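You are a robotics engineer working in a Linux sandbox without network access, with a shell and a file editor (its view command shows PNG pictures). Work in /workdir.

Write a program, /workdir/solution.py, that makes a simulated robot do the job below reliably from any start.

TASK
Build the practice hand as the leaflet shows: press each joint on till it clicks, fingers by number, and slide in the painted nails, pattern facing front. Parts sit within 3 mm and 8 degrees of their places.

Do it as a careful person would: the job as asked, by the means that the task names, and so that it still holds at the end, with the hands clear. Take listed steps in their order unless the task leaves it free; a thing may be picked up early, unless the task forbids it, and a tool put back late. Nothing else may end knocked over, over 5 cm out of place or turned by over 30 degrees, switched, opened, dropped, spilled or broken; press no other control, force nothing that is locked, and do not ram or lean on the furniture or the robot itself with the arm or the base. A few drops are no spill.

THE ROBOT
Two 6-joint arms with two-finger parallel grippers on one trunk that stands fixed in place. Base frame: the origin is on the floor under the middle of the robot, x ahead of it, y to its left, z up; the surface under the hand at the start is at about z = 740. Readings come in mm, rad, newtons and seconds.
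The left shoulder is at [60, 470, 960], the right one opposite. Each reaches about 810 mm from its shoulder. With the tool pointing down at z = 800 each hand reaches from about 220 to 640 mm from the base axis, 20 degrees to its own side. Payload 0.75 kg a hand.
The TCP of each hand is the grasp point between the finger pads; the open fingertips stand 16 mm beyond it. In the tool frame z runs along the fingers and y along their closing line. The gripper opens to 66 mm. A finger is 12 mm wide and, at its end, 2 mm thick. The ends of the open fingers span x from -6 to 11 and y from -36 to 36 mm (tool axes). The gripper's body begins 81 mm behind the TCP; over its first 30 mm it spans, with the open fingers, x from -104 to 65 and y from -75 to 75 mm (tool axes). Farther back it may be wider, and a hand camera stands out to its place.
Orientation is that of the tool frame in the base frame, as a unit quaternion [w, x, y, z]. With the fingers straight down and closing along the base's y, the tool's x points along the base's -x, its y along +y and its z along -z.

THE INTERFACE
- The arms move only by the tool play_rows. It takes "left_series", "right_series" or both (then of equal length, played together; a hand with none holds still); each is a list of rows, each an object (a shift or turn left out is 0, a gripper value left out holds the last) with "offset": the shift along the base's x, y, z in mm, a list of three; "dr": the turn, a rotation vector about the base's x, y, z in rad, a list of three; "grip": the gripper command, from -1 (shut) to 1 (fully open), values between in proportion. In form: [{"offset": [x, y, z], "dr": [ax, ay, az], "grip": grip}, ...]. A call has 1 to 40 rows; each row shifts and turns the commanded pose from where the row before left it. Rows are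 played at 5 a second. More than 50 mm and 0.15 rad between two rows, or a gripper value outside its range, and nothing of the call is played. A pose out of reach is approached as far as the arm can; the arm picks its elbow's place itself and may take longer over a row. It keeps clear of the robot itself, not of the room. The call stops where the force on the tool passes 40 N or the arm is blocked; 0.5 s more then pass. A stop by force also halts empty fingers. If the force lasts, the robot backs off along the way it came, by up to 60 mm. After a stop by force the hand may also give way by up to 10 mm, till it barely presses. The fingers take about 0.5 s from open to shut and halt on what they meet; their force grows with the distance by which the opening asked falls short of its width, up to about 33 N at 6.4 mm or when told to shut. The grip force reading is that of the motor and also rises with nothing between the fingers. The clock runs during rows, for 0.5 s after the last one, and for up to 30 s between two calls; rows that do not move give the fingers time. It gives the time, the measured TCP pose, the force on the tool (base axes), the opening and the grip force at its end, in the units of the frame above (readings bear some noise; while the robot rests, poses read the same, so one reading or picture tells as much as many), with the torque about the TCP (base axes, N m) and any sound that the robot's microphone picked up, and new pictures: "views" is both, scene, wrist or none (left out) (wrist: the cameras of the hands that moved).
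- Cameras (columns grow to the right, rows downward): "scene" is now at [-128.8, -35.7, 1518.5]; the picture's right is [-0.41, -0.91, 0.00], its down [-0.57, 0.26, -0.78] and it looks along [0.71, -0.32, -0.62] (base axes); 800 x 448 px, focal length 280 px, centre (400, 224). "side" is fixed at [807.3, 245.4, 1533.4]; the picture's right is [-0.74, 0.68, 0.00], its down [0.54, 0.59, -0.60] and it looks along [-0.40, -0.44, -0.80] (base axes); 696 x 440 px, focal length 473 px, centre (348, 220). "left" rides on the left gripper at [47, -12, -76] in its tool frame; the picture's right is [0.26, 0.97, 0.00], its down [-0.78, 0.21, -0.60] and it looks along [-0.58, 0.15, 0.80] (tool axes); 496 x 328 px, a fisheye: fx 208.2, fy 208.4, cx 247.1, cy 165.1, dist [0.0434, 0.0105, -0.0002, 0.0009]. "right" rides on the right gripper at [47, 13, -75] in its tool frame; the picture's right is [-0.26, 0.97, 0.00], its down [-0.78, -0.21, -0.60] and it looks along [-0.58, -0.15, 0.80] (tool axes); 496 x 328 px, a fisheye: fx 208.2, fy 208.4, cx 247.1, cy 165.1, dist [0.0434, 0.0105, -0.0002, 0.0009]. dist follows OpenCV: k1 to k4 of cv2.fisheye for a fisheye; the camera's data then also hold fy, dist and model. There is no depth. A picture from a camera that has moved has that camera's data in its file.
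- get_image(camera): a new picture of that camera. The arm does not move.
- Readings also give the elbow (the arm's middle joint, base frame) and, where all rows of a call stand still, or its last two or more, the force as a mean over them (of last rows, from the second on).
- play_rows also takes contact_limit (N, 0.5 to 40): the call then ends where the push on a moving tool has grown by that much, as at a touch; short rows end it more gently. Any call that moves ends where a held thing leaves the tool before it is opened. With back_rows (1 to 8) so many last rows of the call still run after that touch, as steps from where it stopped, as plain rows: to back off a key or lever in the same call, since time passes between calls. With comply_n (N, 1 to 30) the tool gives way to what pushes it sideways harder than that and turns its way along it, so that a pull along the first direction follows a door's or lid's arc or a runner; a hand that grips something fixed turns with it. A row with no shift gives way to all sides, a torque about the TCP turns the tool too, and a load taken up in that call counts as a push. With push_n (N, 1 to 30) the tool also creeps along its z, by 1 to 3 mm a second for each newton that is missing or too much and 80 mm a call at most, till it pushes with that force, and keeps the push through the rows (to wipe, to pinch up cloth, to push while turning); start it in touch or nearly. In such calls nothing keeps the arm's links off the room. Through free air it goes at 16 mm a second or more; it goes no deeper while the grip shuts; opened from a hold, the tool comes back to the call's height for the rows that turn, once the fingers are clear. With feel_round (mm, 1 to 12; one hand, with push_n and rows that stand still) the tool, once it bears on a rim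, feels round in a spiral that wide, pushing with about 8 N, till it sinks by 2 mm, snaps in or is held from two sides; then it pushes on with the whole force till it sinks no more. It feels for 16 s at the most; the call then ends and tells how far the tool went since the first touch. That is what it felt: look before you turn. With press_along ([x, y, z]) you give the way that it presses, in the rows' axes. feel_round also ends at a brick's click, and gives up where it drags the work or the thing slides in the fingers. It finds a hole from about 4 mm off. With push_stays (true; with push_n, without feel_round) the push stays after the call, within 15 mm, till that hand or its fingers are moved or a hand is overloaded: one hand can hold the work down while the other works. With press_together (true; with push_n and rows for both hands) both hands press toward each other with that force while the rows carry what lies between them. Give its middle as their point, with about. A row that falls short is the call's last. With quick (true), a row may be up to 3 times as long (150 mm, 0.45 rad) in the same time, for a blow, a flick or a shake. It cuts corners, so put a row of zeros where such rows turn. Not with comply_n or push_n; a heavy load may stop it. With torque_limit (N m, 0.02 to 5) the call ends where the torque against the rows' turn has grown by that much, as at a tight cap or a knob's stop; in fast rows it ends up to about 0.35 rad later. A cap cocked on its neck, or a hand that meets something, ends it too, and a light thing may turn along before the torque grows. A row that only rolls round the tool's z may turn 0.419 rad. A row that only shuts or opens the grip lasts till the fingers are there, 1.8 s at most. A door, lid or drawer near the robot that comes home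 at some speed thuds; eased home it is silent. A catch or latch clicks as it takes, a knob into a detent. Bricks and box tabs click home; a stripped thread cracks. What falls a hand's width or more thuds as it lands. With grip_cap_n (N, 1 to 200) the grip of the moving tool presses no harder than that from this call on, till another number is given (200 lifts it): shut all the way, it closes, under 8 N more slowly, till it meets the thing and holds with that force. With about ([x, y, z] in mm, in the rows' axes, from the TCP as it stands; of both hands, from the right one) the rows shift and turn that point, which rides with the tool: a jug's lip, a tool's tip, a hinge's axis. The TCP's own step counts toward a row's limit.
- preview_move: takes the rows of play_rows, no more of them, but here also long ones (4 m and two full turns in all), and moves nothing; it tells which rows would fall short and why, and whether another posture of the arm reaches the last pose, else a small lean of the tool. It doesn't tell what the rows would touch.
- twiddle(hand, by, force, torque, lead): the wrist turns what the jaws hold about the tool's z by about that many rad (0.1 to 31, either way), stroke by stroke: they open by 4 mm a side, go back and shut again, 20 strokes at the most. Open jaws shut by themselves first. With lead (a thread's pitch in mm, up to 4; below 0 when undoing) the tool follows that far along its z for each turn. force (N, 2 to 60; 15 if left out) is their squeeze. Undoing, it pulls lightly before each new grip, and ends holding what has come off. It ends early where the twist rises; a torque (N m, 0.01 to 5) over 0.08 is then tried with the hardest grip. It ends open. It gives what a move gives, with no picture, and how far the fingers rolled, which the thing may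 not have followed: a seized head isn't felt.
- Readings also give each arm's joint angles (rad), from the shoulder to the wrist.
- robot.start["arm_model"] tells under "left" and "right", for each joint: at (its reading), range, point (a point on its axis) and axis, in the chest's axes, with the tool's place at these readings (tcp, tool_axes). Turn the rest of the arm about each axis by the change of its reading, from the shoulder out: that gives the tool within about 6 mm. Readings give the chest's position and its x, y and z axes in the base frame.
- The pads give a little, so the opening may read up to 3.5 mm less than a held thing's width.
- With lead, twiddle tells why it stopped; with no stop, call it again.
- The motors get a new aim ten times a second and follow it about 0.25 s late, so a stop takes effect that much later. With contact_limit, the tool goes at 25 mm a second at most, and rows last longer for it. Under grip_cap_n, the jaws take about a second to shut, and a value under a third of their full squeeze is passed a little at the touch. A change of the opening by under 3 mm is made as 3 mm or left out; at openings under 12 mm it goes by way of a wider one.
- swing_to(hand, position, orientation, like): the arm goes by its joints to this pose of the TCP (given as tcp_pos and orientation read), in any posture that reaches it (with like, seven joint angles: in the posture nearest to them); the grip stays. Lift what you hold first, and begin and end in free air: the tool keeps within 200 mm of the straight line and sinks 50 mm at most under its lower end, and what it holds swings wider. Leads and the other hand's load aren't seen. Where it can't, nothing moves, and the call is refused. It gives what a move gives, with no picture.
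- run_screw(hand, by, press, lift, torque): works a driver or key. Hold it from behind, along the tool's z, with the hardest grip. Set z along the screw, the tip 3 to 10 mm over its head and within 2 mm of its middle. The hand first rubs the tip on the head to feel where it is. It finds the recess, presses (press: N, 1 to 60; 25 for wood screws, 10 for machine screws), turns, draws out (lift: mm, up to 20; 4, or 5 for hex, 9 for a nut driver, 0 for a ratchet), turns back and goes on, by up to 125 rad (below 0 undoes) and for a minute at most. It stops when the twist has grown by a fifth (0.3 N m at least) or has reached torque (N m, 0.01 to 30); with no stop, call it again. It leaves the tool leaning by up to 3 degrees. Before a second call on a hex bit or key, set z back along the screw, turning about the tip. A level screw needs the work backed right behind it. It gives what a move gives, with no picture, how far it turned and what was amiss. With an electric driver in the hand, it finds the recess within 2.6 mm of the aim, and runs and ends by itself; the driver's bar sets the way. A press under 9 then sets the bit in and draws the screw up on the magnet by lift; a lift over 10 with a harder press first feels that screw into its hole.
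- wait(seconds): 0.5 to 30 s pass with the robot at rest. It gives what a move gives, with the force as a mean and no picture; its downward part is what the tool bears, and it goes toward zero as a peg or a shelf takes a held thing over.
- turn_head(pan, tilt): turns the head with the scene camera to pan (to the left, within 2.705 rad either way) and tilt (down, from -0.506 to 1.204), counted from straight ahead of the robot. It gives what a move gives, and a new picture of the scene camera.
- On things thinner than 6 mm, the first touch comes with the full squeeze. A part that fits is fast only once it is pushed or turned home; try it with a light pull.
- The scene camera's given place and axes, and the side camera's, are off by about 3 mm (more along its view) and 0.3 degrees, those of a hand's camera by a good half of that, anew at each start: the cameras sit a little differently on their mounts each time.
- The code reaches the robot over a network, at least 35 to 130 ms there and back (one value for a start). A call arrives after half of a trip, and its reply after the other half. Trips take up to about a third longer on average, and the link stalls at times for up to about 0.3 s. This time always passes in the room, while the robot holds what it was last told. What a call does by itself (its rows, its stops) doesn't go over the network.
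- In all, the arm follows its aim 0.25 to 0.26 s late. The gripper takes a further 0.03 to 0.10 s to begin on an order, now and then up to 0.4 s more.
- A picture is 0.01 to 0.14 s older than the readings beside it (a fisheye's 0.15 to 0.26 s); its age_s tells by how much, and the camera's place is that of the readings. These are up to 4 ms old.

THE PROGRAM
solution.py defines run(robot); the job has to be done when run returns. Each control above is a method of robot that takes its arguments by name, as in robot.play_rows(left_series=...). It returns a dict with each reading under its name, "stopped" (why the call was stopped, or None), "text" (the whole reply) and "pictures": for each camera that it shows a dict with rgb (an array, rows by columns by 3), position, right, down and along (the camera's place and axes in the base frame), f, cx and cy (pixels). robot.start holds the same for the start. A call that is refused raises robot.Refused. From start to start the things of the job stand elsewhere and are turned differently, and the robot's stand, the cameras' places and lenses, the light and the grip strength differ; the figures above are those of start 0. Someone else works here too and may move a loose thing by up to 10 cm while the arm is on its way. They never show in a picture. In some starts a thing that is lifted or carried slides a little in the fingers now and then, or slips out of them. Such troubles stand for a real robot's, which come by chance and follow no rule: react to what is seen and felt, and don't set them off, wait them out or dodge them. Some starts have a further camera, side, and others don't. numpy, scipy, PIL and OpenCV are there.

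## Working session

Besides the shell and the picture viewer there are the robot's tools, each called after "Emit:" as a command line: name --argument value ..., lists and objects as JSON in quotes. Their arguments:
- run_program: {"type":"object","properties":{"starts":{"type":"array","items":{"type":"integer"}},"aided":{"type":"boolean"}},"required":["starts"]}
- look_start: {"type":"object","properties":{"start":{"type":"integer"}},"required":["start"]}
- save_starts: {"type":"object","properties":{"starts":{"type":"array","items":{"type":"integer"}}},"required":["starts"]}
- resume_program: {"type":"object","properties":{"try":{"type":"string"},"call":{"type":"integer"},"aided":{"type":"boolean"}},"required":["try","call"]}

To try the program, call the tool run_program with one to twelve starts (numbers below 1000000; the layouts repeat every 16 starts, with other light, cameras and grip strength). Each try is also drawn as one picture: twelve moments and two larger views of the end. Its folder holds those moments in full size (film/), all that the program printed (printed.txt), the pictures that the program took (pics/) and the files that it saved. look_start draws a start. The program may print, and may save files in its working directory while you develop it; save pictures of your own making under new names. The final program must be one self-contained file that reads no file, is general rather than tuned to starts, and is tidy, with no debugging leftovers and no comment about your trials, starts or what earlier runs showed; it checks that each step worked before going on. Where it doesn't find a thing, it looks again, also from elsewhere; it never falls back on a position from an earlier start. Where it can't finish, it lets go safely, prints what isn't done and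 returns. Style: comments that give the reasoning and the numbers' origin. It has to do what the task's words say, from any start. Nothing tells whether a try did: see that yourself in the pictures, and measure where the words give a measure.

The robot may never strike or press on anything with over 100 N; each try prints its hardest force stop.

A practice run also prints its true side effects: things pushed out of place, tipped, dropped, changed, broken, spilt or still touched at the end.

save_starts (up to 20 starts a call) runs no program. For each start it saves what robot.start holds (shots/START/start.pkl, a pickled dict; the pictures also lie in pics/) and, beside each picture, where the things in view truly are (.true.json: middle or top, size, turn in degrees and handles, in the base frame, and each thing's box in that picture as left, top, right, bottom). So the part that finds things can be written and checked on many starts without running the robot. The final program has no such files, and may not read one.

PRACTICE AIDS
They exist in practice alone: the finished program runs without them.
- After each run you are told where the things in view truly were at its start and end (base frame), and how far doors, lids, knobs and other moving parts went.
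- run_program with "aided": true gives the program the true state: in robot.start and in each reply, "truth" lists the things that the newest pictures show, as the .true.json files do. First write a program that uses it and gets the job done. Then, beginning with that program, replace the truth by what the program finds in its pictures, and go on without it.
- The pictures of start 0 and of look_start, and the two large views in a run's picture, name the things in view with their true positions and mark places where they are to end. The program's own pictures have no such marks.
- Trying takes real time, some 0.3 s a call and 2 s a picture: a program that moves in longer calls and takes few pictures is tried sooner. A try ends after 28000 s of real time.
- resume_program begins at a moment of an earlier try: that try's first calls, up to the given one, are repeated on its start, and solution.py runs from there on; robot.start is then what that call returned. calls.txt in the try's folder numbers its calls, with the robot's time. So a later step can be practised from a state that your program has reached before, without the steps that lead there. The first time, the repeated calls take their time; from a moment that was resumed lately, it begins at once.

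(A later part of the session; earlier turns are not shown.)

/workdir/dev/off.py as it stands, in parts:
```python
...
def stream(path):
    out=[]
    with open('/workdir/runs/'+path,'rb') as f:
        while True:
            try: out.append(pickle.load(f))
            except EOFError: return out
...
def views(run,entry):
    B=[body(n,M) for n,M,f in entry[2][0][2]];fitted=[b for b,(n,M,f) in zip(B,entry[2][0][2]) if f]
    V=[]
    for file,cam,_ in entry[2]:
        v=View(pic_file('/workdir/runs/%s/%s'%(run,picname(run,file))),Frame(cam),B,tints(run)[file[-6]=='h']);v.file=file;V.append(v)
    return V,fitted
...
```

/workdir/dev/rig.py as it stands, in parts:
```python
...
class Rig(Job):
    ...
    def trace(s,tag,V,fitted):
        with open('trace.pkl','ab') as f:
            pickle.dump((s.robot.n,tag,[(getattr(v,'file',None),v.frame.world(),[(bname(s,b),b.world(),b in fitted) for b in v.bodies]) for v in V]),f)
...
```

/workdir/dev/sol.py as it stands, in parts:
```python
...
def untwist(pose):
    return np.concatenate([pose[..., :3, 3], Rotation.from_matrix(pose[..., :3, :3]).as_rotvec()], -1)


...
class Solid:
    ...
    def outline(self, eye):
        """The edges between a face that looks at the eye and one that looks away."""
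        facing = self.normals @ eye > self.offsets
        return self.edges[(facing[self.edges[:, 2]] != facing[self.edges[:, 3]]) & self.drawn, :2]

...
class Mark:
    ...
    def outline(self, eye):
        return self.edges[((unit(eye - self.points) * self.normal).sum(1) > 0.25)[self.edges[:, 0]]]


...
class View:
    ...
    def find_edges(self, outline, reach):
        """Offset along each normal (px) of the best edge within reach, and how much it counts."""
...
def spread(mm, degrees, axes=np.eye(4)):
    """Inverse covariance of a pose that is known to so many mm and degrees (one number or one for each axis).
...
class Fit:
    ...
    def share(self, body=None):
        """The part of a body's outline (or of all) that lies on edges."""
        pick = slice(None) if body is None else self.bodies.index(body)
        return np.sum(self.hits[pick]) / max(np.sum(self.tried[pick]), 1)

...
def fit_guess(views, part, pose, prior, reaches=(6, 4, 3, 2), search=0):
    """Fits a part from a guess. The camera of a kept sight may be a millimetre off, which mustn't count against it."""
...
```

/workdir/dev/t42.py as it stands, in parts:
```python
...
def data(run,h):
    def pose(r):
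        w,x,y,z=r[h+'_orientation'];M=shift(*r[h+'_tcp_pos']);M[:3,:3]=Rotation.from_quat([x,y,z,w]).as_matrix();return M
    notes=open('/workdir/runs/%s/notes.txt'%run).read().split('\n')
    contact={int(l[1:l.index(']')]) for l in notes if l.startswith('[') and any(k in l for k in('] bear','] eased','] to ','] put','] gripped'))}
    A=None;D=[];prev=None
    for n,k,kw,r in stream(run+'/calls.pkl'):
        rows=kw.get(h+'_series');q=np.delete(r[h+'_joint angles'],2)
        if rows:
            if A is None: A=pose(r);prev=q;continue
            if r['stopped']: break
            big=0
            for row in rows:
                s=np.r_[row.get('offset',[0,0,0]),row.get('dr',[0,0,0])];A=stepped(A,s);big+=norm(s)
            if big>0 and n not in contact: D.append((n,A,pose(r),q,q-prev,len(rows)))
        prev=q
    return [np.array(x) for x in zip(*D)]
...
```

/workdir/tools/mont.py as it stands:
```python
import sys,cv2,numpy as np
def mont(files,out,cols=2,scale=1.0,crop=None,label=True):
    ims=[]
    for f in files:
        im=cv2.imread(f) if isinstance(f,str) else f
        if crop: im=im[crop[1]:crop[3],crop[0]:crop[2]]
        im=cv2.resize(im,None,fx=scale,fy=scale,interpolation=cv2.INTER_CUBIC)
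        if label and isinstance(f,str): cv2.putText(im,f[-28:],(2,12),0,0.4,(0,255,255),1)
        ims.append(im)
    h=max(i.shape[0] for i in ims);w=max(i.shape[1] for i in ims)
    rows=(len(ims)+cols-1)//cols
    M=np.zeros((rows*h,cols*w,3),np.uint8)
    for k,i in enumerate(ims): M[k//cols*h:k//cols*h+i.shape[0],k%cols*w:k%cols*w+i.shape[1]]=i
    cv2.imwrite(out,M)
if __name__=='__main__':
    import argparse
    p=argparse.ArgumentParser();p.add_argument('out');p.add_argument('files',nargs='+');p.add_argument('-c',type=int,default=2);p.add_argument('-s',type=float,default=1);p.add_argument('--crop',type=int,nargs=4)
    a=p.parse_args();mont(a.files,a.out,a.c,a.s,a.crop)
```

```bash
cd /workdir; cat src/k_job.py; cat dev/rig.py; cat dev/build.py; cat dev/n.sh
```

```text
# ---------------------------------------------------------------- the job

class Job(Hands):
    def __init__(self, robot):
        super().__init__(robot)
        # The leaflet's steps in their order. Seats and entries are measured on the parts.
        cuff = Joint('cuff', 0, self.stand, shift(z=18), 42)
        palm = Joint('palm', 0, self.stand, shift(z=40), 20)
        fingers = {n: Joint('finger', n, palm, shift(*PALM_SEAT[n]), PEG_HEIGHT) for n in COLOUR}
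        # The tips go on from the lowest to the highest, so that none is in the jaws' way.
        rising = sorted(COLOUR, key=lambda n: PALM_SEAT[n][Z] + FINGER_LENGTH[n])
        tips = {n: Joint('tip', n, fingers[n], shift(z=FINGER_LENGTH[n]), PEG_HEIGHT) for n in rising}
        # Only the right hand reaches the rack, and the farther pockets are at the end of its reach.
        # So a nail may change hands in a nearer one, and the nearest is filled last.
        nails = [Joint('nail', n, tips[n], POCKET, 10) for n in (1, 2, 4, 3, 5)]
        self.joints = [cuff, palm, *fingers.values(), *tips.values(), *nails]
        self.undone = []
        # Where a nail can stand meanwhile, and at what cost. A pocket has 4 degrees of play, which gain a hand 14 mm of reach.
        self.stations = {Joint('nail', n, tips[n], POCKET @ turn(Z, rad(askew)), 10, False): abs(askew) / 3
                         for n in COLOUR for askew in (0, -4, 4)}
        self.stations.update({Joint('nail', 0, self.board, shift(*slot) @ turn(Z, half), 10, False): 0
                              for slot in RACK_SLOTS for half in (0, np.pi)})

    def plan(self, part, joint, due=True):
        relief = self.relief([part])
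        spots = shift(*np.transpose(SPOTS), TABLE)
        spots = spots[relief.gaps(spots, UP[None], [40])[0] > 0]
        within = [np.nonzero(norm(spots[:, :3, 3] - shoulder(arm.hand), axis=1) < 690)[0] for arm in self.arms]
        spots = spots[np.union1d(within[0][:4], within[1][:6])]    # a few in reach of each hand are enough
        ways = part.rests()[1:] if part.kind == 'nail' else part.rests()[:3 if part.round else 1]
        rests = np.reshape([spot @ turn(Z, yaw) @ way for spot in spots for yaw in rad(AROUND) for way in ways], (-1, 4, 4))
        rests = rests[relief.gaps(rests, part.cloud(8), [15])[0] > -2]
        choices = [(rest, 0) for rest in rests]
        if part.kind == 'nail':    # it is only laid down if it has been lying
            fallen = part.grasp['pinch'][0] if self.holder(part) else part.lying()
            taken = [joint.world()] + [other.world() for other in self.parts if other.kind == 'nail' and other is not part]
            choices = choices * int(fallen) + [(station.world(), toll) for station, toll in self.stations.items() if (
                station.base() and all(norm((station.world() - pose)[:3, 3]) > 12 for pose in taken))]
        return Plan(self.arms, part, joint.world(), choices, relief, due)

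    def joint_for(self, part):
        """Where a part belongs; for a tip that hasn't been felt yet, the last finger."""
        joints = [joint for joint in self.joints if joint.takes(part) and not joint.part]
        return next((joint for joint in joints if joint.number == part.made_for), joints[-1])

    def likeliest(self, joint):
        """The loose part for a joint; the tips' holders are in the order of the fingers."""
        def doubts(part):
            off = norm((apply(self.board.pose, HOLDERS[5:]) - part.middle())[:, :2], axis=1)
            number = part.made_for or (off.argmin() + 1) * (off.min() < 4)
            return (part.refused.count(joint.number), number not in (0, joint.number), number != joint.number,
                    off[joint.number - 1])

        return min(filter(joint.takes, self.loose()), key=doubts, default=None)

    def carry(self, part, joint, due=True):
        """Takes a part to its joint, by way of the table if it needs another grasp; unless it is due, only so far."""
        for _ in range(5):
            plan = self.plan(part, joint, due)
            if not self.holder(part):
                self.pick(part, plan)
            arm = self.holder(part)
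            place = plan.destination(arm, part.grasp)
            if place is None:
                self.let_go(part, arm)
                raise Trouble('the %s was in the jaws the wrong way' % part.name)
            if place is plan.seat:
                if Fitting(self, part, arm, joint).carry_out():
                    return
                return self.carry(part, self.joint_for(part), False)
            if part.kind == 'nail' and place[Z, Z] > 0.7:
                Fitting(self, part, arm, min(self.stations, key=lambda station: norm(station.world() - place))).carry_out()
            else:
                self.put_down(part, arm, place)
            if not due:
                return

    def free(self, part):
        """Moves aside the neighbour that keeps the jaws from a part, if there is one."""
        cost = tightness(self.arms, part, self.relief([part]))
        for other in sorted(self.loose(), key=lambda other: norm(other.middle() - part.middle())):
            if cost > 4 and other is not part and other.kind != 'nail' and norm(other.middle() - part.middle()) < 130:
                eased = tightness(self.arms, part, self.relief([part, other]))
                if eased + tightness(self.arms, other, self.relief([other])) < cost - 2:
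                    note('blocker', other.name, cost, eased)    # DEV
                    return self.carry(other, self.joint_for(other), False)

    def fetch_early(self):
        """Puts in front the parts that the hand would have grown over by the time they are due."""
        for part in self.loose():
            if part.round and norm((part.middle() - self.stand.world()[:3, 3])[:2]) < 170 and not part.fetched:
                earlier = self.joints[:self.joints.index(self.joint_for(part))]
                built = [apply(joint.world(), Part(joint.kind, joint.number).cloud(1.2)) for joint in earlier]
                gone = [other for other in self.loose() if any(joint.takes(other) for joint in earlier)]
                later = tightness(self.arms, part, self.relief([part] + gone, built))
                if later > 2.5 and tightness(self.arms, part, self.relief([part] + gone)) < later - 1:
                    note('early', part.name, later)    # DEV
                    self.free(part)
                    self.carry(part, self.joint_for(part), False)
                    part.fetched = True

    def advance(self, joint):
        """One try at putting on the next part."""
        held = [part for part in self.parts if self.holder(part)]
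        for part in held:
            due = joint.takes(part) and part.made_for in (0, joint.number)
            self.carry(part, joint if due else self.joint_for(part), due)
        if held:
            return
        if any(part.last_seen is not None for part in self.missing) or not any(map(joint.takes, self.loose())):
            self.search()
        if joint.kind in ('cuff', 'finger'):
            self.fetch_early()
        part = self.likeliest(joint)
        if not part:
            raise Trouble('the %s was not found' % joint.name)
        self.free(part)
        self.carry(part, joint)

    def recover(self):
        """After trouble, whatever has left the jaws is missing; a grasp that keeps giving trouble is given up."""
        for arm in self.arms:
            part = self.held(arm)
            arm.grip(0) if part else arm.play(STILL)
            if part:
                part.troubles += 1
                if not grips(arm, part, part.grasp):
                    self.lose(part)
                elif part.troubles > 4:
                    self.let_go(part, arm)

    def attempt(self, step, *arguments):
        """Takes a step; tells if it went without trouble."""
        try:
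            step(*arguments)
            return True
        except (Trouble, self.robot.Refused) as trouble:
            print('Trouble:', trouble)
            note('TROUBLE', str(trouble))    # DEV
            return False

    def build(self):
        """Puts on what isn't on yet. A nail that can't be put in doesn't hold up the others."""
        for joint in self.joints:
            for _ in range(12):
                if joint.part:
                    break
                self.checkpoint(joint)    # DEV
                if not self.attempt(self.advance, joint):
                    self.attempt(self.recover)
            if not joint.part and joint.kind != 'nail':
                raise Trouble('the %s could not be put on' % joint.name)

    def inspect(self):
        """Looks the hand over from the front with both cameras; returns the joints that aren't as they should be."""
        sights = self.face()
        for sight in sights:
            sight.bodies = sight.fixtures + self.parts
        return [joint for joint in self.joints if not joint.part or not self.confirm(joint, sights)]

    def work(self):
        self.survey()
        for _ in range(3):
            self.build()
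            self.undone = self.inspect()
            if all(joint.part for joint in self.joints):
                break

    def finish(self):
        """Lets go of whatever is still held, and takes the hands out of the way."""
        for arm in self.arms:
            if self.held(arm):
                self.attempt(self.let_go, self.held(arm), arm)
        for arm in self.arms:
            any(self.attempt(self.park, arm) for _ in range(3))
        undone = [joint.name for joint in self.joints if not joint.part or joint in self.undone]
        print('Not done: ' + ', '.join(undone) if undone else 'The hand is built.')


def run(robot):
    job = Job(robot)
    job.attempt(job.work)
    job.finish()
from dbg import *
import sol,traceback
KIND={'cuff':'cuff','palm':'palm','fingertip':'tip','finger':'finger','thumb':'finger','nail':'nail'}
def fmt(t):
    if isinstance(t,str): return t
    return str(np.round(np.array(t,float)*([1,1,1,57.3,57.3,57.3] if np.size(t)==6 else 1),1))
def log(*things):
    with open('notes.txt','a') as f: f.write('[%d] '%R[0].n+' '.join(fmt(t) for t in things if not (isinstance(t,str) and not t))+'\n')
R=[None];sol.note=log
class Quiet(Spy):
    def __getattr__(s,k):
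        if k.startswith('__'): raise AttributeError(k)
        def f(**kw):
            r=getattr(s._r,k)(**kw);s.n+=1
            ex=[l[:170] for l in r['text'].split('\n') if l and not l.startswith(('left_','right_','time_s','chest','head','left joints','right joints','truth','stops so far','pictures','taken'))]
            if ex or r.get('stopped'): log('TEXT',str(ex),str(r.get('stopped'))[:40])
            if r.get('truth'): s.truth=r['truth']
            with open('calls.pkl','ab') as g: pickle.dump((s.n,k,kw,{a:b for a,b in r.items() if a not in('pictures','text')}),g)
            return r
        return f
def bname(s,b): return getattr(b,'name','board' if b is s.board else 'stand' if b is s.stand else 'jaw%d'%(1 if b.solids[0].middle[1]>0 else -1))
class Rig(Job):
    def view(s,arm):
        v=super().view(arm);v.file='pics/%03d_%s.png'%(s.robot.n,arm.hand);return v
    def trace(s,tag,V,fitted):
        with open('trace.pkl','ab') as f:
            pickle.dump((s.robot.n,tag,[(getattr(v,'file',None),v.frame.world(),[(bname(s,b),b.world(),b in fitted) for b in v.bodies]) for v in V]),f)
    def seen(s,arm,view,fit,before):
        V=view if isinstance(view,list) else [view];s.trace('look',V,fit.bodies)
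        log('   look',arm.hand[0],' '.join('%s %d/%d'%(bname(s,b).replace(' ','')[:7],h,t) for b,h,t in zip(fit.bodies,fit.hits,fit.tried) if t>5),step_between(before,arm.tool.pose),'stand',untwist(s.stand.pose)[[0,1,5]]*[1,1,57.3])
    def located(s,views,part,fits,fit,before):
        s.trace('locate',views,[part])
        log('   locate',part.name,'%d/%d'%(fit.hits.sum(),fit.tried.sum()),'' if fit.share()>=FOUND else 'FAILED',untwist(inv(before)@part.pose),str([int(f[0]) for f in fits]) if fits[1:] else '')
    def checkpoint(s,joint):
        r=s.robot;s.call=r.n;log('=====',joint.name,'t=%d'%s.arms[0].reply['time_s'])
        bodies=s.parts+s.missing;G=[p.grasps for p in bodies];f=s.floor
        for a in s.arms+[s]: a.robot=None
        for p in bodies: p.grasps=None;p.clouds={}
        s.floor=None;s.board.clouds={};s.stand.clouds={}
        pickle.dump(s,open('s%04d.pkl'%r.n,'wb'));s.floor=f
        for a in s.arms+[s]: a.robot=r
        for p,g in zip(bodies,G): p.grasps=g
def spotline(J): return ', '.join('%s %d %.2f'%(n,m,sh) for n,(m,sh,M) in sorted(J.items(),key=lambda x:-x[1][0])[:4])
def told(s,spot,J): log('   spot',spot,spotline(J))
Search.told=told
def load_state(path):
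    s=pickle.load(open('/workdir/runs/'+path,'rb'))
    for p in s.parts+s.missing:
        q=Part(p.kind,p.number);p.grasps,p.shapes,p.solids,p.length=q.grasps,q.shapes,q.solids,q.length
        for k,v in vars(q).items(): vars(p).setdefault(k,v)
        if vars(p).pop('fixed',False): p.home=p.pose
    if isinstance(s.stations,list):
        s.stations={Joint('nail',j.number,j.onto,j.seat@turn(Z,rad(a)),10,False):abs(a)/3 for j in s.stations for a in ((0,-4,4) if j.number else (0,))}
    for f in [j for a in s.arms for j in zip(a.jaws,(1,-1))]: f[0].shapes=f[0].solids=jaw_shapes(f[1]);f[0].clouds={}
    vars(s).setdefault('undone',[])
    for p in s.parts+s.missing:
        if p.grasp is not None and 'pinch' not in p.grasp.dtype.names:
            g=np.zeros(1,GRASP)
            for k in p.grasp.dtype.names: g[k]=p.grasp[k]
            p.grasp=g
    for a in s.arms:
        vars(a).setdefault('squeeze',200)
        if 'casts' in vars(a): a.tints=a.casts
    for a in s.arms:
        for f in [a.tool,a.camera]+a.jaws+[s.board,s.stand]: vars(f).setdefault('home',None)
    s.lay_floor();return s
def resume(robot,path):
    robot=R[0]=Quiet(robot);s=load_state(path);robot.n=s.call
    for a in s.arms+[s]: a.robot=robot
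    for a in s.arms: a.take(robot.start)
    return s
def go(robot,path=None,until=None,most=4):
    t=time.time()
    if path: job=resume(robot,path)
    else: R[0]=Quiet(robot);job=Rig(R[0])
    class Done(Exception): pass
    cp=Rig.checkpoint;count={}
    def checkpoint(s,j):
        cp(s,j);count[j.name]=count.get(j.name,0)+1
        if j.name==until or count[j.name]>most: raise Done
    Rig.checkpoint=checkpoint
    try:
        if path: job.survey=lambda:None;Rig.survey=lambda s:None;del job.survey
        job.attempt(job.work);job.finish()
    except Done: print('stopped early')
    except Exception: print(traceback.format_exc()[-900:])
    print('calls',R[0].n,'real %d s'%(time.time()-t),'cpu %d'%time.process_time())
def dropping(numbers):
    "opens the jaws part way along the first carry of these nails"
    todo=dict(numbers)
    def go_(s,arm,pose,at_least=0.):
        p=s.held(arm)
        if p and p.kind=='nail' and p.number in todo:
            u=todo.pop(p.number);up,across=way_to(arm,pose,s.relief([p],[arm_cloud(s.other(arm))]),apply(p.pose,p.cloud(4)),at_least)
            Q=np.array([arm.q]+up+across);run=np.r_[0,np.cumsum(norm(np.diff(Q,axis=0),axis=1))];k=np.searchsorted(run,u*run[-1])
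            arm.follow(list(Q[1:k])+[np.array([np.interp(u*run[-1],run,c) for c in Q.T])]);arm.grip(30);log('DROPPED',p.name,p.middle());raise Stopped('dropped on purpose')
        return Job.go(s,arm,pose,at_least)
    Rig.go=go_
import glob,sys
def source(): return ''.join(open(f).read() for f in sorted(glob.glob('/workdir/src/[a-z]_*.py')))
if __name__=='__main__':
    open('/workdir/dev/sol.py','w').write(source())
#!/bin/bash
# n.sh run from to [all]
awk -v a=$2 -v b=$3 -F'[][]' '$2>=a && $2<=b' /workdir/runs/$1/notes.txt | { if [ -z "$4" ]; then grep -v "^\[[0-9]*\]    \(look\|spot\|locate\)" ; else cat; fi; } | sed 's/  */ /g; s/\[ /[/g; s/ \]/]/g' | cut -c1-190
```

```bash
cd /workdir; cat dev/t116.py; cat dev/ed.py; cat dev/dbg.py | head -70; ls runs | tail -12
```

```text
from off import *
s=load_state('058_start58/s1074.pkl');p=max(s.loose(),key=lambda p:p.middle()[0]*(p.kind=='tip'))
P=Relief.places();cl=np.ravel(s.clutter).copy()
def family(part,askews,pitches,leans,rooms=(9,5)):
    by=grid(askews,(part.length/2,),(-4,0,4));across=grid((0,-15,15,-30,30,-45,45),np.linspace(7,part.trunk-7,4),(0,))
    askew,along,aside=np.hstack([across,by])
    k,flip,pitch,lean,room=grid(np.arange(len(askew)),(0,180),pitches,leans,rooms)
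    askew,along,aside=rad(askew[k]),along[k],aside[k];pose=part.world();heading=np.arctan2(pose[Y,Z],pose[X,Z])
    tools=(shift(*(pose[:3,3]+np.outer(along,pose[:3,Z])).T)@turn(Z,heading+askew+rad(flip))@turn(X,rad(lean))@shift(x=aside)@leaning(0,pitch)@shift(-PAD_MIDDLE,0,-13))
    sine,cosine=np.abs(np.sin(askew)),np.cos(askew)+1e-3
    g=np.zeros(len(k),GRASP);g['pose']=inv(pose)@tools;g['width']=np.round(np.minimum((18+10*sine)/cosine,part.length*sine+18*cosine));g['opening']=g['width']+room
    g['makeshift']=0.1+sine+np.abs(aside)/8+(9-room)/4+np.abs(lean)/40+np.abs(along-part.trunk/2)/40+(pitch/100)**2
    return g,np.c_[np.degrees(askew),flip,pitch,lean,aside,room]
p.pose=shift(704,-343,749)@turn(Z,rad(162))@turn(X,rad(90))@shift(z=-p.trunk/2);print(p.pose[:3,2])
for tag,c in (('est',cl),('78/-388',np.where((P[:,0]>542)&(P[:,1]<-388),818,740)),('72/-392',np.where((P[:,0]>546)&(P[:,1]<-392),812,740)),('true',np.where((P[:,0]>550)&(P[:,1]<-396),805,740))):
    s.clutter=c;s.lay_floor();rel=s.relief([p])
    for name,a in (('old',((-70,70,90),np.arange(-60,61,10),(0,-12,12))),('fine',((-60,-70,-80,60,70,80,90),np.arange(-60,61,5),(0,-6,6,-12,12,-17,17)))):
        G,info=family(p,*a);c=taking_cost(s.arms[:1],p,G,rel)[0];k=np.argsort(c)[:3]
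        print(tag,name,np.isfinite(c).sum(),[('%.1f'%c[i],describe(p.world()@G['pose'][i]),info[i].astype(int).tolist()) for i in k])
def edit(p,*pairs):
    p='/workdir/'+p;s=open(p).read()
    for a,b in zip(pairs[::2],pairs[1::2]):
        assert a in s,a
        s=s.replace(a,b)
    open(p,'w').write(s)
import sys,pickle,time,json,os,glob
sys.path.insert(0,'/workdir/dev');sys.path.insert(0,'/workdir/tools')
from sol import *
import sol
from mont import mont
np.set_printoptions(precision=2,suppress=True,linewidth=220)
class Spy:
    def __init__(s,robot): s._r=robot;s.start=robot.start;s.Refused=robot.Refused;s.n=0;s.log=[];s.truth=None;s.t=0
    def __getattr__(s,k):
        if k.startswith('__'): raise AttributeError(k)
        def f(**kw):
            t=time.time();r=getattr(s._r,k)(**kw);s.n+=1;s.t+=time.time()-t
            ex=[l for l in r['text'].split('\n') if l and not l.startswith(('left_','right_','time_s','chest','head','left joints','right joints','truth','stops so far'))]
            ex=[l[:110] for l in ex if not l.startswith('pictures')]
            if ex or r.get('stopped'): print(f'   [{s.n}] TEXT',ex)
            if r.get('truth'): s.truth=r['truth']
            s.log.append((s.n,k,kw,{a:b for a,b in r.items() if a!='pictures'}));return r
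        return f
def draw(view,bodies,scale=2,box=None,gap=3.):
    im=cv2.resize((255*(view.image[:,:,::-1]/255)**.8).astype(np.uint8),None,fx=scale,fy=scale,interpolation=cv2.INTER_CUBIC)
    S=view.outline(bodies,gap) if bodies else None
    if S:
        off,w=view.find_edges(S,2)
        for u,o,ww in zip(S['pixel'],off,w):
            col=(0,255,0) if abs(o)<.6 and ww>0 else (0,0,255) if ww>0 else (255,100,0)
            cv2.circle(im,tuple(np.round(((u+.5)*scale-.5)*4).astype(int)),3 if scale<4 else 5,col,-1,cv2.LINE_AA,2)
    if box is not None:
        p=int(200*scale);im=np.pad(im,((p,p),(p,p),(0,0)));b=[int(x*scale)+p for x in box];im=im[b[1]:b[3],b[0]:b[2]]
    return np.ascontiguousarray(im[::-1,::-1]) if view.fisheye is not None else im
def truth_of(start):
    th={}
    for f in glob.glob(f'/workdir/shots/{start%16}/pics/*.true.json'):
        for t in json.load(open(f))['things']: th[(t['name'],tuple(t['centre']))]=t
    return list(th.values())
def pic_file(path):
    p=json.load(open(path[:-4]+'.json'));p={k:(np.array(v) if isinstance(v,list) else v) for k,v in p.items()};p['rgb']=cv2.imread(path)[:,:,::-1].copy();return p
053_start34
053_start38
054_start33
054_start35
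055_start39
055_start51
056_start49
056_start67
057_start41
057_start42
058_start45
058_start58
```

```bash
cd /workdir; dev/n.sh 058_start45 180 335 | head -90; dev/n.sh 058_start45 1125 1140 all;  dev/n.sh 058_start45 1185 1196 all
```

```text
[180] bear 18.0 [-1.1 -0.1 0.2] [3.6 2.1 16.1] [-2. 1.1 0.1]
[181] bear 24.0 [-1.3 0. -0.1] [6.6 3.7 20.5] [-2.2 1. 0.1]
[182] bear 29.0 [-1.1 0.2 -0.9] [0.8 1.2 24.1] [-2.4 0.9 0.4]
[183] TEXT ['heard: snap'] None
[183] bear 33.0 [-1.5 0.4 -1.4] [3.4 3.5 28.6] [-2.4 0.9 0.4]
[184] on palm [-0.8 -0.9 0.2 1.3 1.4 0.6] click
[187] ===== finger 1 t=395
[187] finger 1 [375.3 -262.7 749.8] right 5.3 az-37 t3 [0. 11. 17.5]
[190] replan 0.0 inf [-0.2 -3.7 -1.1 20.3 -7.3 1.3]
[190] finger 1 [376.5 -262.6 749.4] right 6.2 az-159 t0 [-4.7 12.3 14.4] makeshift
[196] reached [0.4 0.4 0.1 -0.6 0.9 -0.3] [-2.4 -2.7 2.1]
[197] gripped 17.5 [-1.8 -0.9 1.2]
[199] in hand [-0.1 -0.3 0.6 -1.8 -1.1 -0.3]
[204] put [0.2 -0.7 -0. -0.1 -0.2 -0.6] [0.1 -1.2 5.2] at [335. -60. 748.9] az141 t5 lying
[206] finger 1 [335. -60. 748.9] left 2.8 az-104 t45 [-2.7 9.9 25.3]
[211] replan 0.0 inf [3.2 1.9 -0.3 4.5 11.7 -0.3]
[211] finger 1 [336.1 -57.3 748.6] left 2.8 az-102 t37H [0. 6.5 23.5]
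[213] replan 0.0 3.1 [-0.6 -0.9 -0.5 -1.7 -3.5 -0.7]
[213] finger 1 [335.8 -58.4 748.2] left 5.8 az-99 t45Hs [0. 5.3 24.3]
[215] replan 3.1 inf [0.1 0.2 -0.4 -1.4 -3.2 -1.]
[215] finger 1 [336. -58.2 747.9] left 5.8 az-113 t38H [-1.7 6.3 29.5]
[217] replan 3.1 inf [-0.1 -0.3 -0.7 0.3 3.8 1.5]
[217] TROUBLE the finger 1 looks different from every side
[219] ===== finger 1 t=474
[219] finger 1 [335.9 -58.6 747.5] right 6.2 az47 t0 [-1.4 13. 14.9] makeshift
[226] reached [-1.5 -1.4 -0.9 0.2 -0. 0.1] [-3.3 -5.9 1.2]
[227] gripped 17.5 [-2.8 -4.7 1.3]
[229] in hand [-1.2 -0.7 -1. -3.1 -1.1 0.3]
[234] put [0.1 0.9 0.3 -0. -0.1 0.2] [0.1 1.6 1.9] at [390. -60. 748.9] az153 t3 lying
[236] finger 1 [390. -60. 748.9] left 2.6 az-90 t38H [0. 6.5 29.5]
[239] replan 0.0 inf [-6.9 3.4 -5.8 -1. -78.6 0.4]
[239] finger 1 [389.5 -56.7 748.6] left 3.8 az-85 t39H [-6.3 1.7 23.5]
[243] replan 1.2 inf [1.3 -0.1 -1. -2.1 12.4 -0.3]
[243] finger 1 [389.4 -57. 748.] right 6.2 az12 t0 [-12. 5.3 14.4] makeshift
[250] reached [0.3 0. -0.5 -0.3 0.3 0.2] [-3.9 -5.7 1.2]
[251] gripped 17.5 [-3.8 -5.7 1.6]
[253] in hand [0.4 0.3 -0.9 0.5 -2.5 -0.4]
[258] put [0.3 0. -0.7 0.5 -0.5 -0.1] [4.4 3.2 7.2] at [390. -60. 748.9] az178 t7s lying
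[260] finger 1 [390. -60. 748.9] left 2.6 az-89 t38H [-5.6 3.3 29.5]
[264] replan 0.0 inf [-2.1 1.2 -0.8 -1. -17.9 -1.3]
[264] finger 1 [389.5 -58.9 748.6] left 2.7 az-87 t39H [-6.3 1.7 23.5]
[266] replan 0.1 3.1 [0.6 -0.1 -0.5 -0.8 7.2 -0.3]
[266] finger 1 [389.2 -59.1 748.4] left 5.7 az-95 t47 [-9.9 2.7 25.3]
[268] replan 3.1 inf [0.5 2.1 -0.4 0.1 2.6 0.4]
[268] finger 1 [389.3 -57. 748.] right 6.2 az165 t0 [-12.2 4.9 14.7] makeshift
[275] reached [-0.1 0.2 -1. -0.5 0.1 0.4] [0.2 1.4 1.]
[276] gripped 17.8 [3. 3.1 3.9]
[278] in hand [0.7 -0.2 -1.8 -0.3 -2.7 1.]
[283] put [-0.4 -0.5 -0.8 -0.6 0.6 -0.2] [-5.1 -6.3 1.7] at [390. -60. 748.9] az-175 t8s lying
[285] finger 1 [390. -60. 748.9] left 2.8 az-89 t38H [-5.6 3.3 29.5]
[289] replan 0.0 inf [-0.1 0. -0.3 -0.3 -12.9 0.1]
[289] finger 1 [391.4 -60. 748.8] left 2.8 az-92 t38H [-6.3 1.7 29.5]
[291] replan 0.0 inf [1.2 0.1 -1. -1.4 10.9 0.2]
[291] finger 1 [391.5 -60.1 748.4] left 2.8 az-87 t40H [-5.6 3.3 23.5]
[293] replan 0.1 6.8 [-0.9 -0.1 -0.4 -0.7 -5.6 -0.2]
[293] finger 1 [391.2 -60.2 748.1] right 6.2 az10 t0 [-12.1 5. 14.6] makeshift
[300] reached [-0. 0.1 0.6 -0.2 -0. -0.1] [-4.3 -6.4 1.3]
[301] gripped 17.5 [0.2 1.1 1.4]
[303] in hand [1.5 -5.7 1. -26. -2.7 0.6]
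[308] put [-0.5 -0.3 -0.1 -0.3 0.5 0.7] [-4.5 -5.9 4.8] at [335. -60. 748.9] az161 t10s lying
[310] finger 1 [335. -60. 748.9] left 2.8 az-105 t45 [-5.1 8.9 25.3]
[313] replan 0.0 inf [-0.1 2.1 -1.1 7.2 26.3 2.5]
[313] finger 1 [330.8 -56.9 748.8] left 2.8 az-99 t37H [0. 6.5 23.5]
[315] replan 0.0 6.4 [-1. -0.5 -0.5 -1.7 -5.4 -0.1]
[315] finger 1 [330.4 -57.6 748.4] left 5.9 az-109 t45Hs [-1.4 5.1 30.3]
[324] reached [1. -1. 1.2 -0.4 0.5 0.8] [1.1 -0.5 2.5]
[325] gripped 17.1 [1.8 -1.1 3.7]
[327] in hand [-0.7 -0.2 0.8 -1.7 -3.3 -1.6]
[332] put [0.2 -0. -0.8 -0.3 -0.1 0.4] [0.3 0.8 2.5] at [390. 25. 753.9] az-107 t45
[334] ===== finger 1 t=684
[334] finger 1 [390. 25. 753.9] left 0.3 az-15 t45 [-1. -0.3 20.]
[1125] to 12.5 [0.4 -0.7 12.9] [-6. 2.7 0.4] owed 0.4
[1126] to 10.9 [0.4 0.6 11.8] [-4.4 2. 2.1] owed 1.4
[1127] to 9.8 [0.1 -0. 9.] [3.1 -1.8 1.5] owed 0.0
[1128] to 7.0 [-0. 0.4 7.8] [2.5 -2.1 2.3] owed 0.9
[1129] to 3.8 [-0.7 0.1 3.3] [1.6 -1. 1.7] owed 0.0
[1130] to 0.0 [-0.3 0.4 0.2] [1.4 0. 3.2] owed 0.2
[1131] seat [-0.8 -0.1 0.1] [-2.3 0.2 5.2]
[1132] on nail 1 [-1.3 -0.8 0.9 -0.4 0.7 -0.4]
[1135] look r board 10/10 palm 110/133 tip 16/20 tip 12/14 tip 28/33 finger2 40/49 finger3 50/55 finger1 31/35 finger4 46/53 finger5 41/42 tip 25/40 [0.2 0.1 0.1 -0.1 0.1 -0.] stand [-1.7 0.
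[1136] look l board 98/101 tip 8/11 tip 9/11 finger2 16/27 finger4 14/18 tip 39/39 [0.2 -1.1 -0.3 0. 0.1 -0.2] stand [-2. 0.4 1.2]
[1136] locate nail 1 16/30 FAILED [-0.3 0.4 -0.7 -0.3 -1. -0.4]
[1136] confirm nail 1 0.0 [0. 0. 0. 0. 0. 0.]
[1136] TROUBLE the nail 1 has not stayed in
[1138] ===== nail 1 t=2216
[1185] to 7.6 [0.3 -0.4 7.] [2.8 -1.2 1.9] owed 1.4
[1186] to 3.0 [-1. 0.7 2.9] [-0.4 -0.8 2.2] owed 0.0
[1187] to 0.0 [-0.7 0.8 0.3] [3.2 0.1 3.] owed 0.3
[1188] seat [-1. -0. 0.1] [-4.3 2.6 4.2]
[1189] on nail 1 [-1.3 -0.5 0. 0.9 -1.5 -0.8]
[1192] look r board 37/49 stand 16/18 palm 117/145 tip 21/22 tip 11/14 tip 29/30 finger2 25/42 finger3 40/46 finger1 31/32 finger4 38/43 finger5 29/34 tip 25/33 [-0.1 0.3 0.1 0. -0. -0.] sta
[1193] look l board 109/112 stand 9/9 tip 6/11 tip 18/18 finger2 15/27 finger3 7/7 finger4 5/14 tip 34/35 [0.3 -0.5 -0.6 -0. 0.1 -0.1] stand [-1.9 -0. 2.]
[1193] locate nail 1 13/28 FAILED [-0.1 0.4 -0.6 -0. -0.8 -0.3]
[1193] confirm nail 1 0.0 [0. 0. 0. 0. 0. 0.]
[1193] TROUBLE the nail 1 has not stayed in
[1195] ===== nail 1 t=2324
```

```bash
cd /workdir/dev; cat off.py; cat t101.py; cat t102.py; python off.py 058_start45 1136 1193 -t locate -s 5 -z 40
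```

```text
"""offline access to a run's traces"""
from rig import *
class N: n=0
import collections;CASTS=collections.defaultdict(list)
R[0]=N;sol.note=lambda *a:print(*[fmt(t) for t in a]);Search.told=lambda s,spot,J:print('   spot',spot,spotline(J))
def stream(path):
    out=[]
    with open('/workdir/runs/'+path,'rb') as f:
        while True:
            try: out.append(pickle.load(f))
            except EOFError: return out
def body(name,M):
    if name[:3]=='jaw': b=Frame(M,None,jaw_shapes(int(name[3:])))
    elif name in('board','stand'): b=Frame(M,None,{'board':board_shapes,'stand':stand_shapes}[name]())
    else:
        k=name.split();b=Part(k[0],int(k[1]) if k[1:] else 0);b.pose=M
    b.name=name;return b
def views(run,entry):
    B=[body(n,M) for n,M,f in entry[2][0][2]];fitted=[b for b,(n,M,f) in zip(B,entry[2][0][2]) if f]
    V=[]
    for file,cam,_ in entry[2]:
        v=View(pic_file('/workdir/runs/%s/%s'%(run,picname(run,file))),Frame(cam),B,tints(run)[file[-6]=='h']);v.file=file;V.append(v)
    return V,fitted
@functools.lru_cache(None)
def tints(run):
    s=load_state(run+'/'+sorted(x for x in os.listdir('/workdir/runs/'+run) if x[0]=='s' and x.endswith('pkl'))[0]);return s.arms[1].tints,s.arms[0].tints
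@functools.lru_cache(None)
def picmap(run):
    C=[n for n,k,kw,r in stream(run+'/calls.pkl') if kw.get('views') or k in('turn_head','get_image')]
    F=sorted((f for f in os.listdir('/workdir/runs/%s/pics'%run) if f.endswith('.png') and f[:4]!='000_'),key=lambda f:int(f.split('_')[0]))
    return dict(zip(C[::-1],F[::-1])) if len(C)<=len(F) else dict(zip(C,F))
def picname(run,file): return 'pics/'+picmap(run)[int(file.split('/')[1].split('_')[0])]
def sights(run,a,b):
    S=[]
    for e in stream(run+'/trace.pkl'):
        if a<=e[0]<=b and e[1]=='look' and len(e[2])==1:
            (v,),_=views(run,e);S.append(Sight(v,v.bodies[:2],v.bodies[-4:],CASTS[v.file[-6:]]));S[-1].file=v.file
    return S
def show(run,calls,out='/workdir/v/a.png',tag=None,scale=2,cols=2,zoom=None,name=None):
    I=[]
    for e in stream(run+'/trace.pkl'):
        if e[0] in calls and tag in(None,e[1]):
            V,F=views(run,e)
            for v in V:
                if zoom:
                    near=lambda b:norm(b.pose[:3,3]-v.bodies[-4+2*('left' in V[-1].file)*0].pose[:3,3]);C=[b for b in v.bodies if b.name==name] or F[-1:];b=max(C,key=lambda b:b.pose[2,3]);u=v.pixels(apply(b.pose,[(0,0,8)]))[0];im=draw(v,F,scale,(u[0]-zoom,u[1]-zoom,u[0]+zoom,u[1]+zoom),2.)
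                else: im=draw(v,F,scale)
                cv2.putText(im,'%d %s'%(e[0],e[1]),(2,12),0,.45,(0,255,255),1);I.append(im)
    mont(I,out,cols)
if __name__=='__main__':
    import argparse
    p=argparse.ArgumentParser();p.add_argument('run');p.add_argument('calls',type=int,nargs='+');p.add_argument('-t');p.add_argument('-n');p.add_argument('-s',type=float,default=1.5);p.add_argument('-c',type=int,default=2);p.add_argument('-z',type=int)
    a=p.parse_args();show(a.run,a.calls,tag=a.t,scale=a.s,cols=a.c,zoom=a.z,name=a.n)
"""joint assignment of the round parts on recorded surveys, against the truth"""
from off import *
Search.told=lambda *a:0
for run in sys.argv[1:]:
    CASTS.clear()
    try:
        f=sorted(x for x in os.listdir('/workdir/runs/'+run) if x[0]=='s' and x.endswith('pkl'))[0];s=load_state(run+'/'+f)
        S=sights(run,0,s.call)[:16]
    except Exception as e: print(run,'skip',repr(e)[:60]);continue
    st=int(run.split('start')[1])%16
    W=[p for p in s.parts+s.missing if p.round];K=[p for p in s.parts if not p.round];old=[(p.name,p.middle()) for p in s.parts if p.round]
    t=time.time();X_=Search(S,s.board,s.stand,K,'skin');F=X_.find(W);M=X_.merits
    r,c=linear_sum_assignment(M,maximize=True);best=M[r,c].sum();alts=[]
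    for i,j in zip(r,c):
        N=M.copy();N[i,[k for k,p in enumerate(W) if p.name==W[j].name]]=-1e4;a,b=linear_sum_assignment(N,maximize=True);alts.append((best-N[a,b].sum(),W[j].name))
    changed=[p.name for p in F if not any(n==p.name and norm(m-p.middle())<6 for n,m in old)]
    print(run,'found',len(F),'margins',[(int(a),n) for a,n in sorted(alts)[:3]],'changed',changed,'rolls',['%.1f'%p.pose[2,1] for p in F if p.lying()],'%.0fs'%(time.time()-t),flush=True)
"""slot check of nails: share and merit where they are and where they aren't"""
from off import *
for run in sys.argv[1:]:
    CASTS.clear();F=sorted(x for x in os.listdir('/workdir/runs/'+run) if x[0]=='s' and x.endswith('pkl'))
    s=load_state(run+'/'+F[0]);S=sights(run,0,s.call)[:16];out=[]
    for p in [p for p in s.parts if p.kind=='nail']:
        X_=NailSearch(S,s.board,s.stand,[q for q in s.parts if q is not p],p.paint);M=p.pose
        m,sh,_=X_.judge(p,M);m2,sh2,_=X_.judge(p,M@shift(x=20));p.pose=M;out.append('%d: %d %.2f / %d %.2f'%(p.number,m,sh,m2,sh2))
    print(run,'rack',' | '.join(out),flush=True)
    T=[e for e in stream(run+'/trace.pkl') if e[1]=='locate' and any(n=='nail 5' and f for n,M,f in e[2][0][2])]
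    if not T: continue
    e=T[-1];V,_=views(run,e);B=V[0].bodies;S=[Sight(v,B[:2],B[-4:],CASTS[v.file[-6:]]) for v in V];out=[]
    for p in [b for b in B if b.name[:4]=='nail']:
        X_=NailSearch(S,B[0],B[1],[q for q in B[2:-4] if q is not p],p.paint);M=p.pose
        m,sh,_=X_.judge(p,M);p.pose=M;out.append('%d: %d %.2f'%(p.number,m,sh))
    print(run,'hand',' | '.join(out),flush=True)
```

View /workdir/v/a.png

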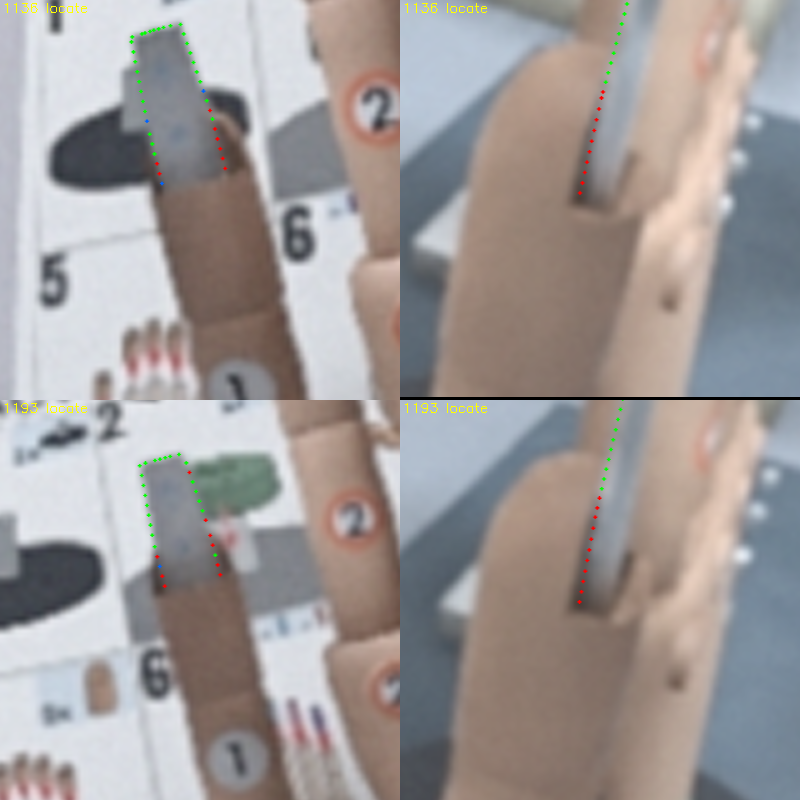

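```bash
cd /workdir/dev; cat > t120.py <<'E'
"""grey nail in its pocket: sure and all-edge shares, present and absent"""
from off import *
def shares(V,p):
    was=p.pose;fit=fit_guess(V,p,p.pose,spread((0.7,0.7,4),(3,3,2)));h=t=0
    for v in V:
        o=v.outline([p])
        if o: off,w=v.find_edges(o,2);h+=((w>0)&(np.abs(off)<0.8*o['doubt'])).sum();t+=len(w)
    d=untwist(inv(was)@p.pose);p.pose=was
    return '%d/%d %.2f all %d/%d %.2f dz %.1f'%(fit.hits.sum(),fit.tried.sum(),fit.share(),h,t,h/max(t,1),d[2])
for run in sys.argv[1:]:
    T=stream(run+'/trace.pkl')
    conf=[int(l[1:l.index(']')]) for l in open('/workdir/runs/%s/notes.txt'%run) if 'confirm nail 1' in l]
    if not conf: continue
    for c in conf:
        e=[e for e in T if e[0]==c and e[1]=='locate' and any(n=='nail 1' and f for n,M,f in e[2][0][2])][-1]
        V,F=views(run,e);print(run,c,'present',shares(V,F[0]));M=F[0].pose
    on=[int(l[1:l.index(']')]) for l in open('/workdir/runs/%s/notes.txt'%run) if '] on tip 1' in l or '===== nail 1' in l]
    if len(on)<2: continue
    L=[e for e in T if on[0]+2<e[0]<on[1] and e[1]=='look' and len(e[2])==2]
    for e in L[::max(1,len(L)//3)]:
        V,_=views(run,e);B=V[0].bodies;p=next(b for b in B if b.name=='nail 1');tip=min((b for b in B if b.name=='tip'),key=lambda b:norm((b.pose@POCKET-M)[:3,3]));p.pose=tip.pose@POCKET
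        print('     ',e[0],'absent',shares(V,p))
E
python t120.py 058_start45 057_start41 056_start49 056_start67 055_start39 053_start34 053_start38 2>&1 | tail -50
```

```text
058_start45 1136 present 18/30 0.60 all 38/52 0.73 dz -0.0
058_start45 1193 present 14/28 0.50 all 32/48 0.67 dz -0.0
058_start45 1251 present 20/27 0.74 all 38/46 0.83 dz -0.1
058_start45 1484 present 15/16 0.94 all 43/54 0.80 dz -0.1
      904 absent 1/10 0.10 all 7/31 0.23 dz 0.2
      954 absent 5/12 0.42 all 12/36 0.33 dz 1.8
      998 absent 0/6 0.00 all 4/26 0.15 dz -2.2
      1041 absent 0/7 0.00 all 8/28 0.29 dz 2.4
057_start41 940 present 23/29 0.79 all 40/53 0.75 dz 0.0
057_start41 1179 present 15/16 0.94 all 36/54 0.67 dz -0.1
      676 absent 0/0 0.00 all 14/20 0.70 dz 0.8
      725 absent 4/30 0.13 all 12/52 0.23 dz 2.6
      795 absent 1/11 0.09 all 12/30 0.40 dz -1.3
      840 absent 0/7 0.00 all 11/28 0.39 dz 2.5
056_start49 969 present 26/29 0.90 all 46/49 0.94 dz 0.0
056_start49 1187 present 17/17 1.00 all 42/54 0.78 dz -0.3
      660 absent 1/1 1.00 all 3/23 0.13 dz 0.1
      753 absent 2/10 0.20 all 17/39 0.44 dz -0.5
      872 absent 0/7 0.00 all 8/26 0.31 dz -1.6
056_start67 1070 present 26/30 0.87 all 49/54 0.91 dz 0.0
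056_start67 1301 present 15/16 0.94 all 48/54 0.89 dz -0.1
      837 absent 0/7 0.00 all 9/28 0.32 dz 0.8
      885 absent 4/14 0.29 all 18/51 0.35 dz 2.8
      928 absent 0/7 0.00 all 4/26 0.15 dz -0.3
      974 absent 2/11 0.18 all 11/31 0.35 dz 1.3
055_start39 1144 present 29/29 1.00 all 51/52 0.98 dz 0.0
055_start39 1370 present 18/18 1.00 all 44/54 0.81 dz -0.1
      912 absent 2/11 0.18 all 16/35 0.46 dz -2.5
      962 absent 5/11 0.45 all 17/51 0.33 dz 0.9
      1012 absent 3/11 0.27 all 10/21 0.48 dz -2.5
      1051 absent 1/10 0.10 all 6/28 0.21 dz -0.1
053_start34 1116 present 22/30 0.73 all 45/54 0.83 dz -0.0
053_start34 1351 present 15/16 0.94 all 46/54 0.85 dz -0.0
      536 absent 0/0 0.00 all 0/12 0.00 dz 0.0
      726 absent 3/12 0.25 all 10/45 0.22 dz -0.8
      930 absent 0/7 0.00 all 9/27 0.33 dz 0.9
      1017 absent 1/7 0.14 all 8/33 0.24 dz 2.0
053_start38 988 present 23/28 0.82 all 41/47 0.87 dz 0.0
053_start38 1221 present 11/16 0.69 all 38/47 0.81 dz -0.1
      609 absent 1/13 0.08 all 9/35 0.26 dz -0.2
      710 absent 0/8 0.00 all 13/40 0.33 dz -1.5
      801 absent 3/12 0.25 all 10/41 0.24 dz 0.0
      887 absent 1/9 0.11 all 10/32 0.31 dz 0.1
```

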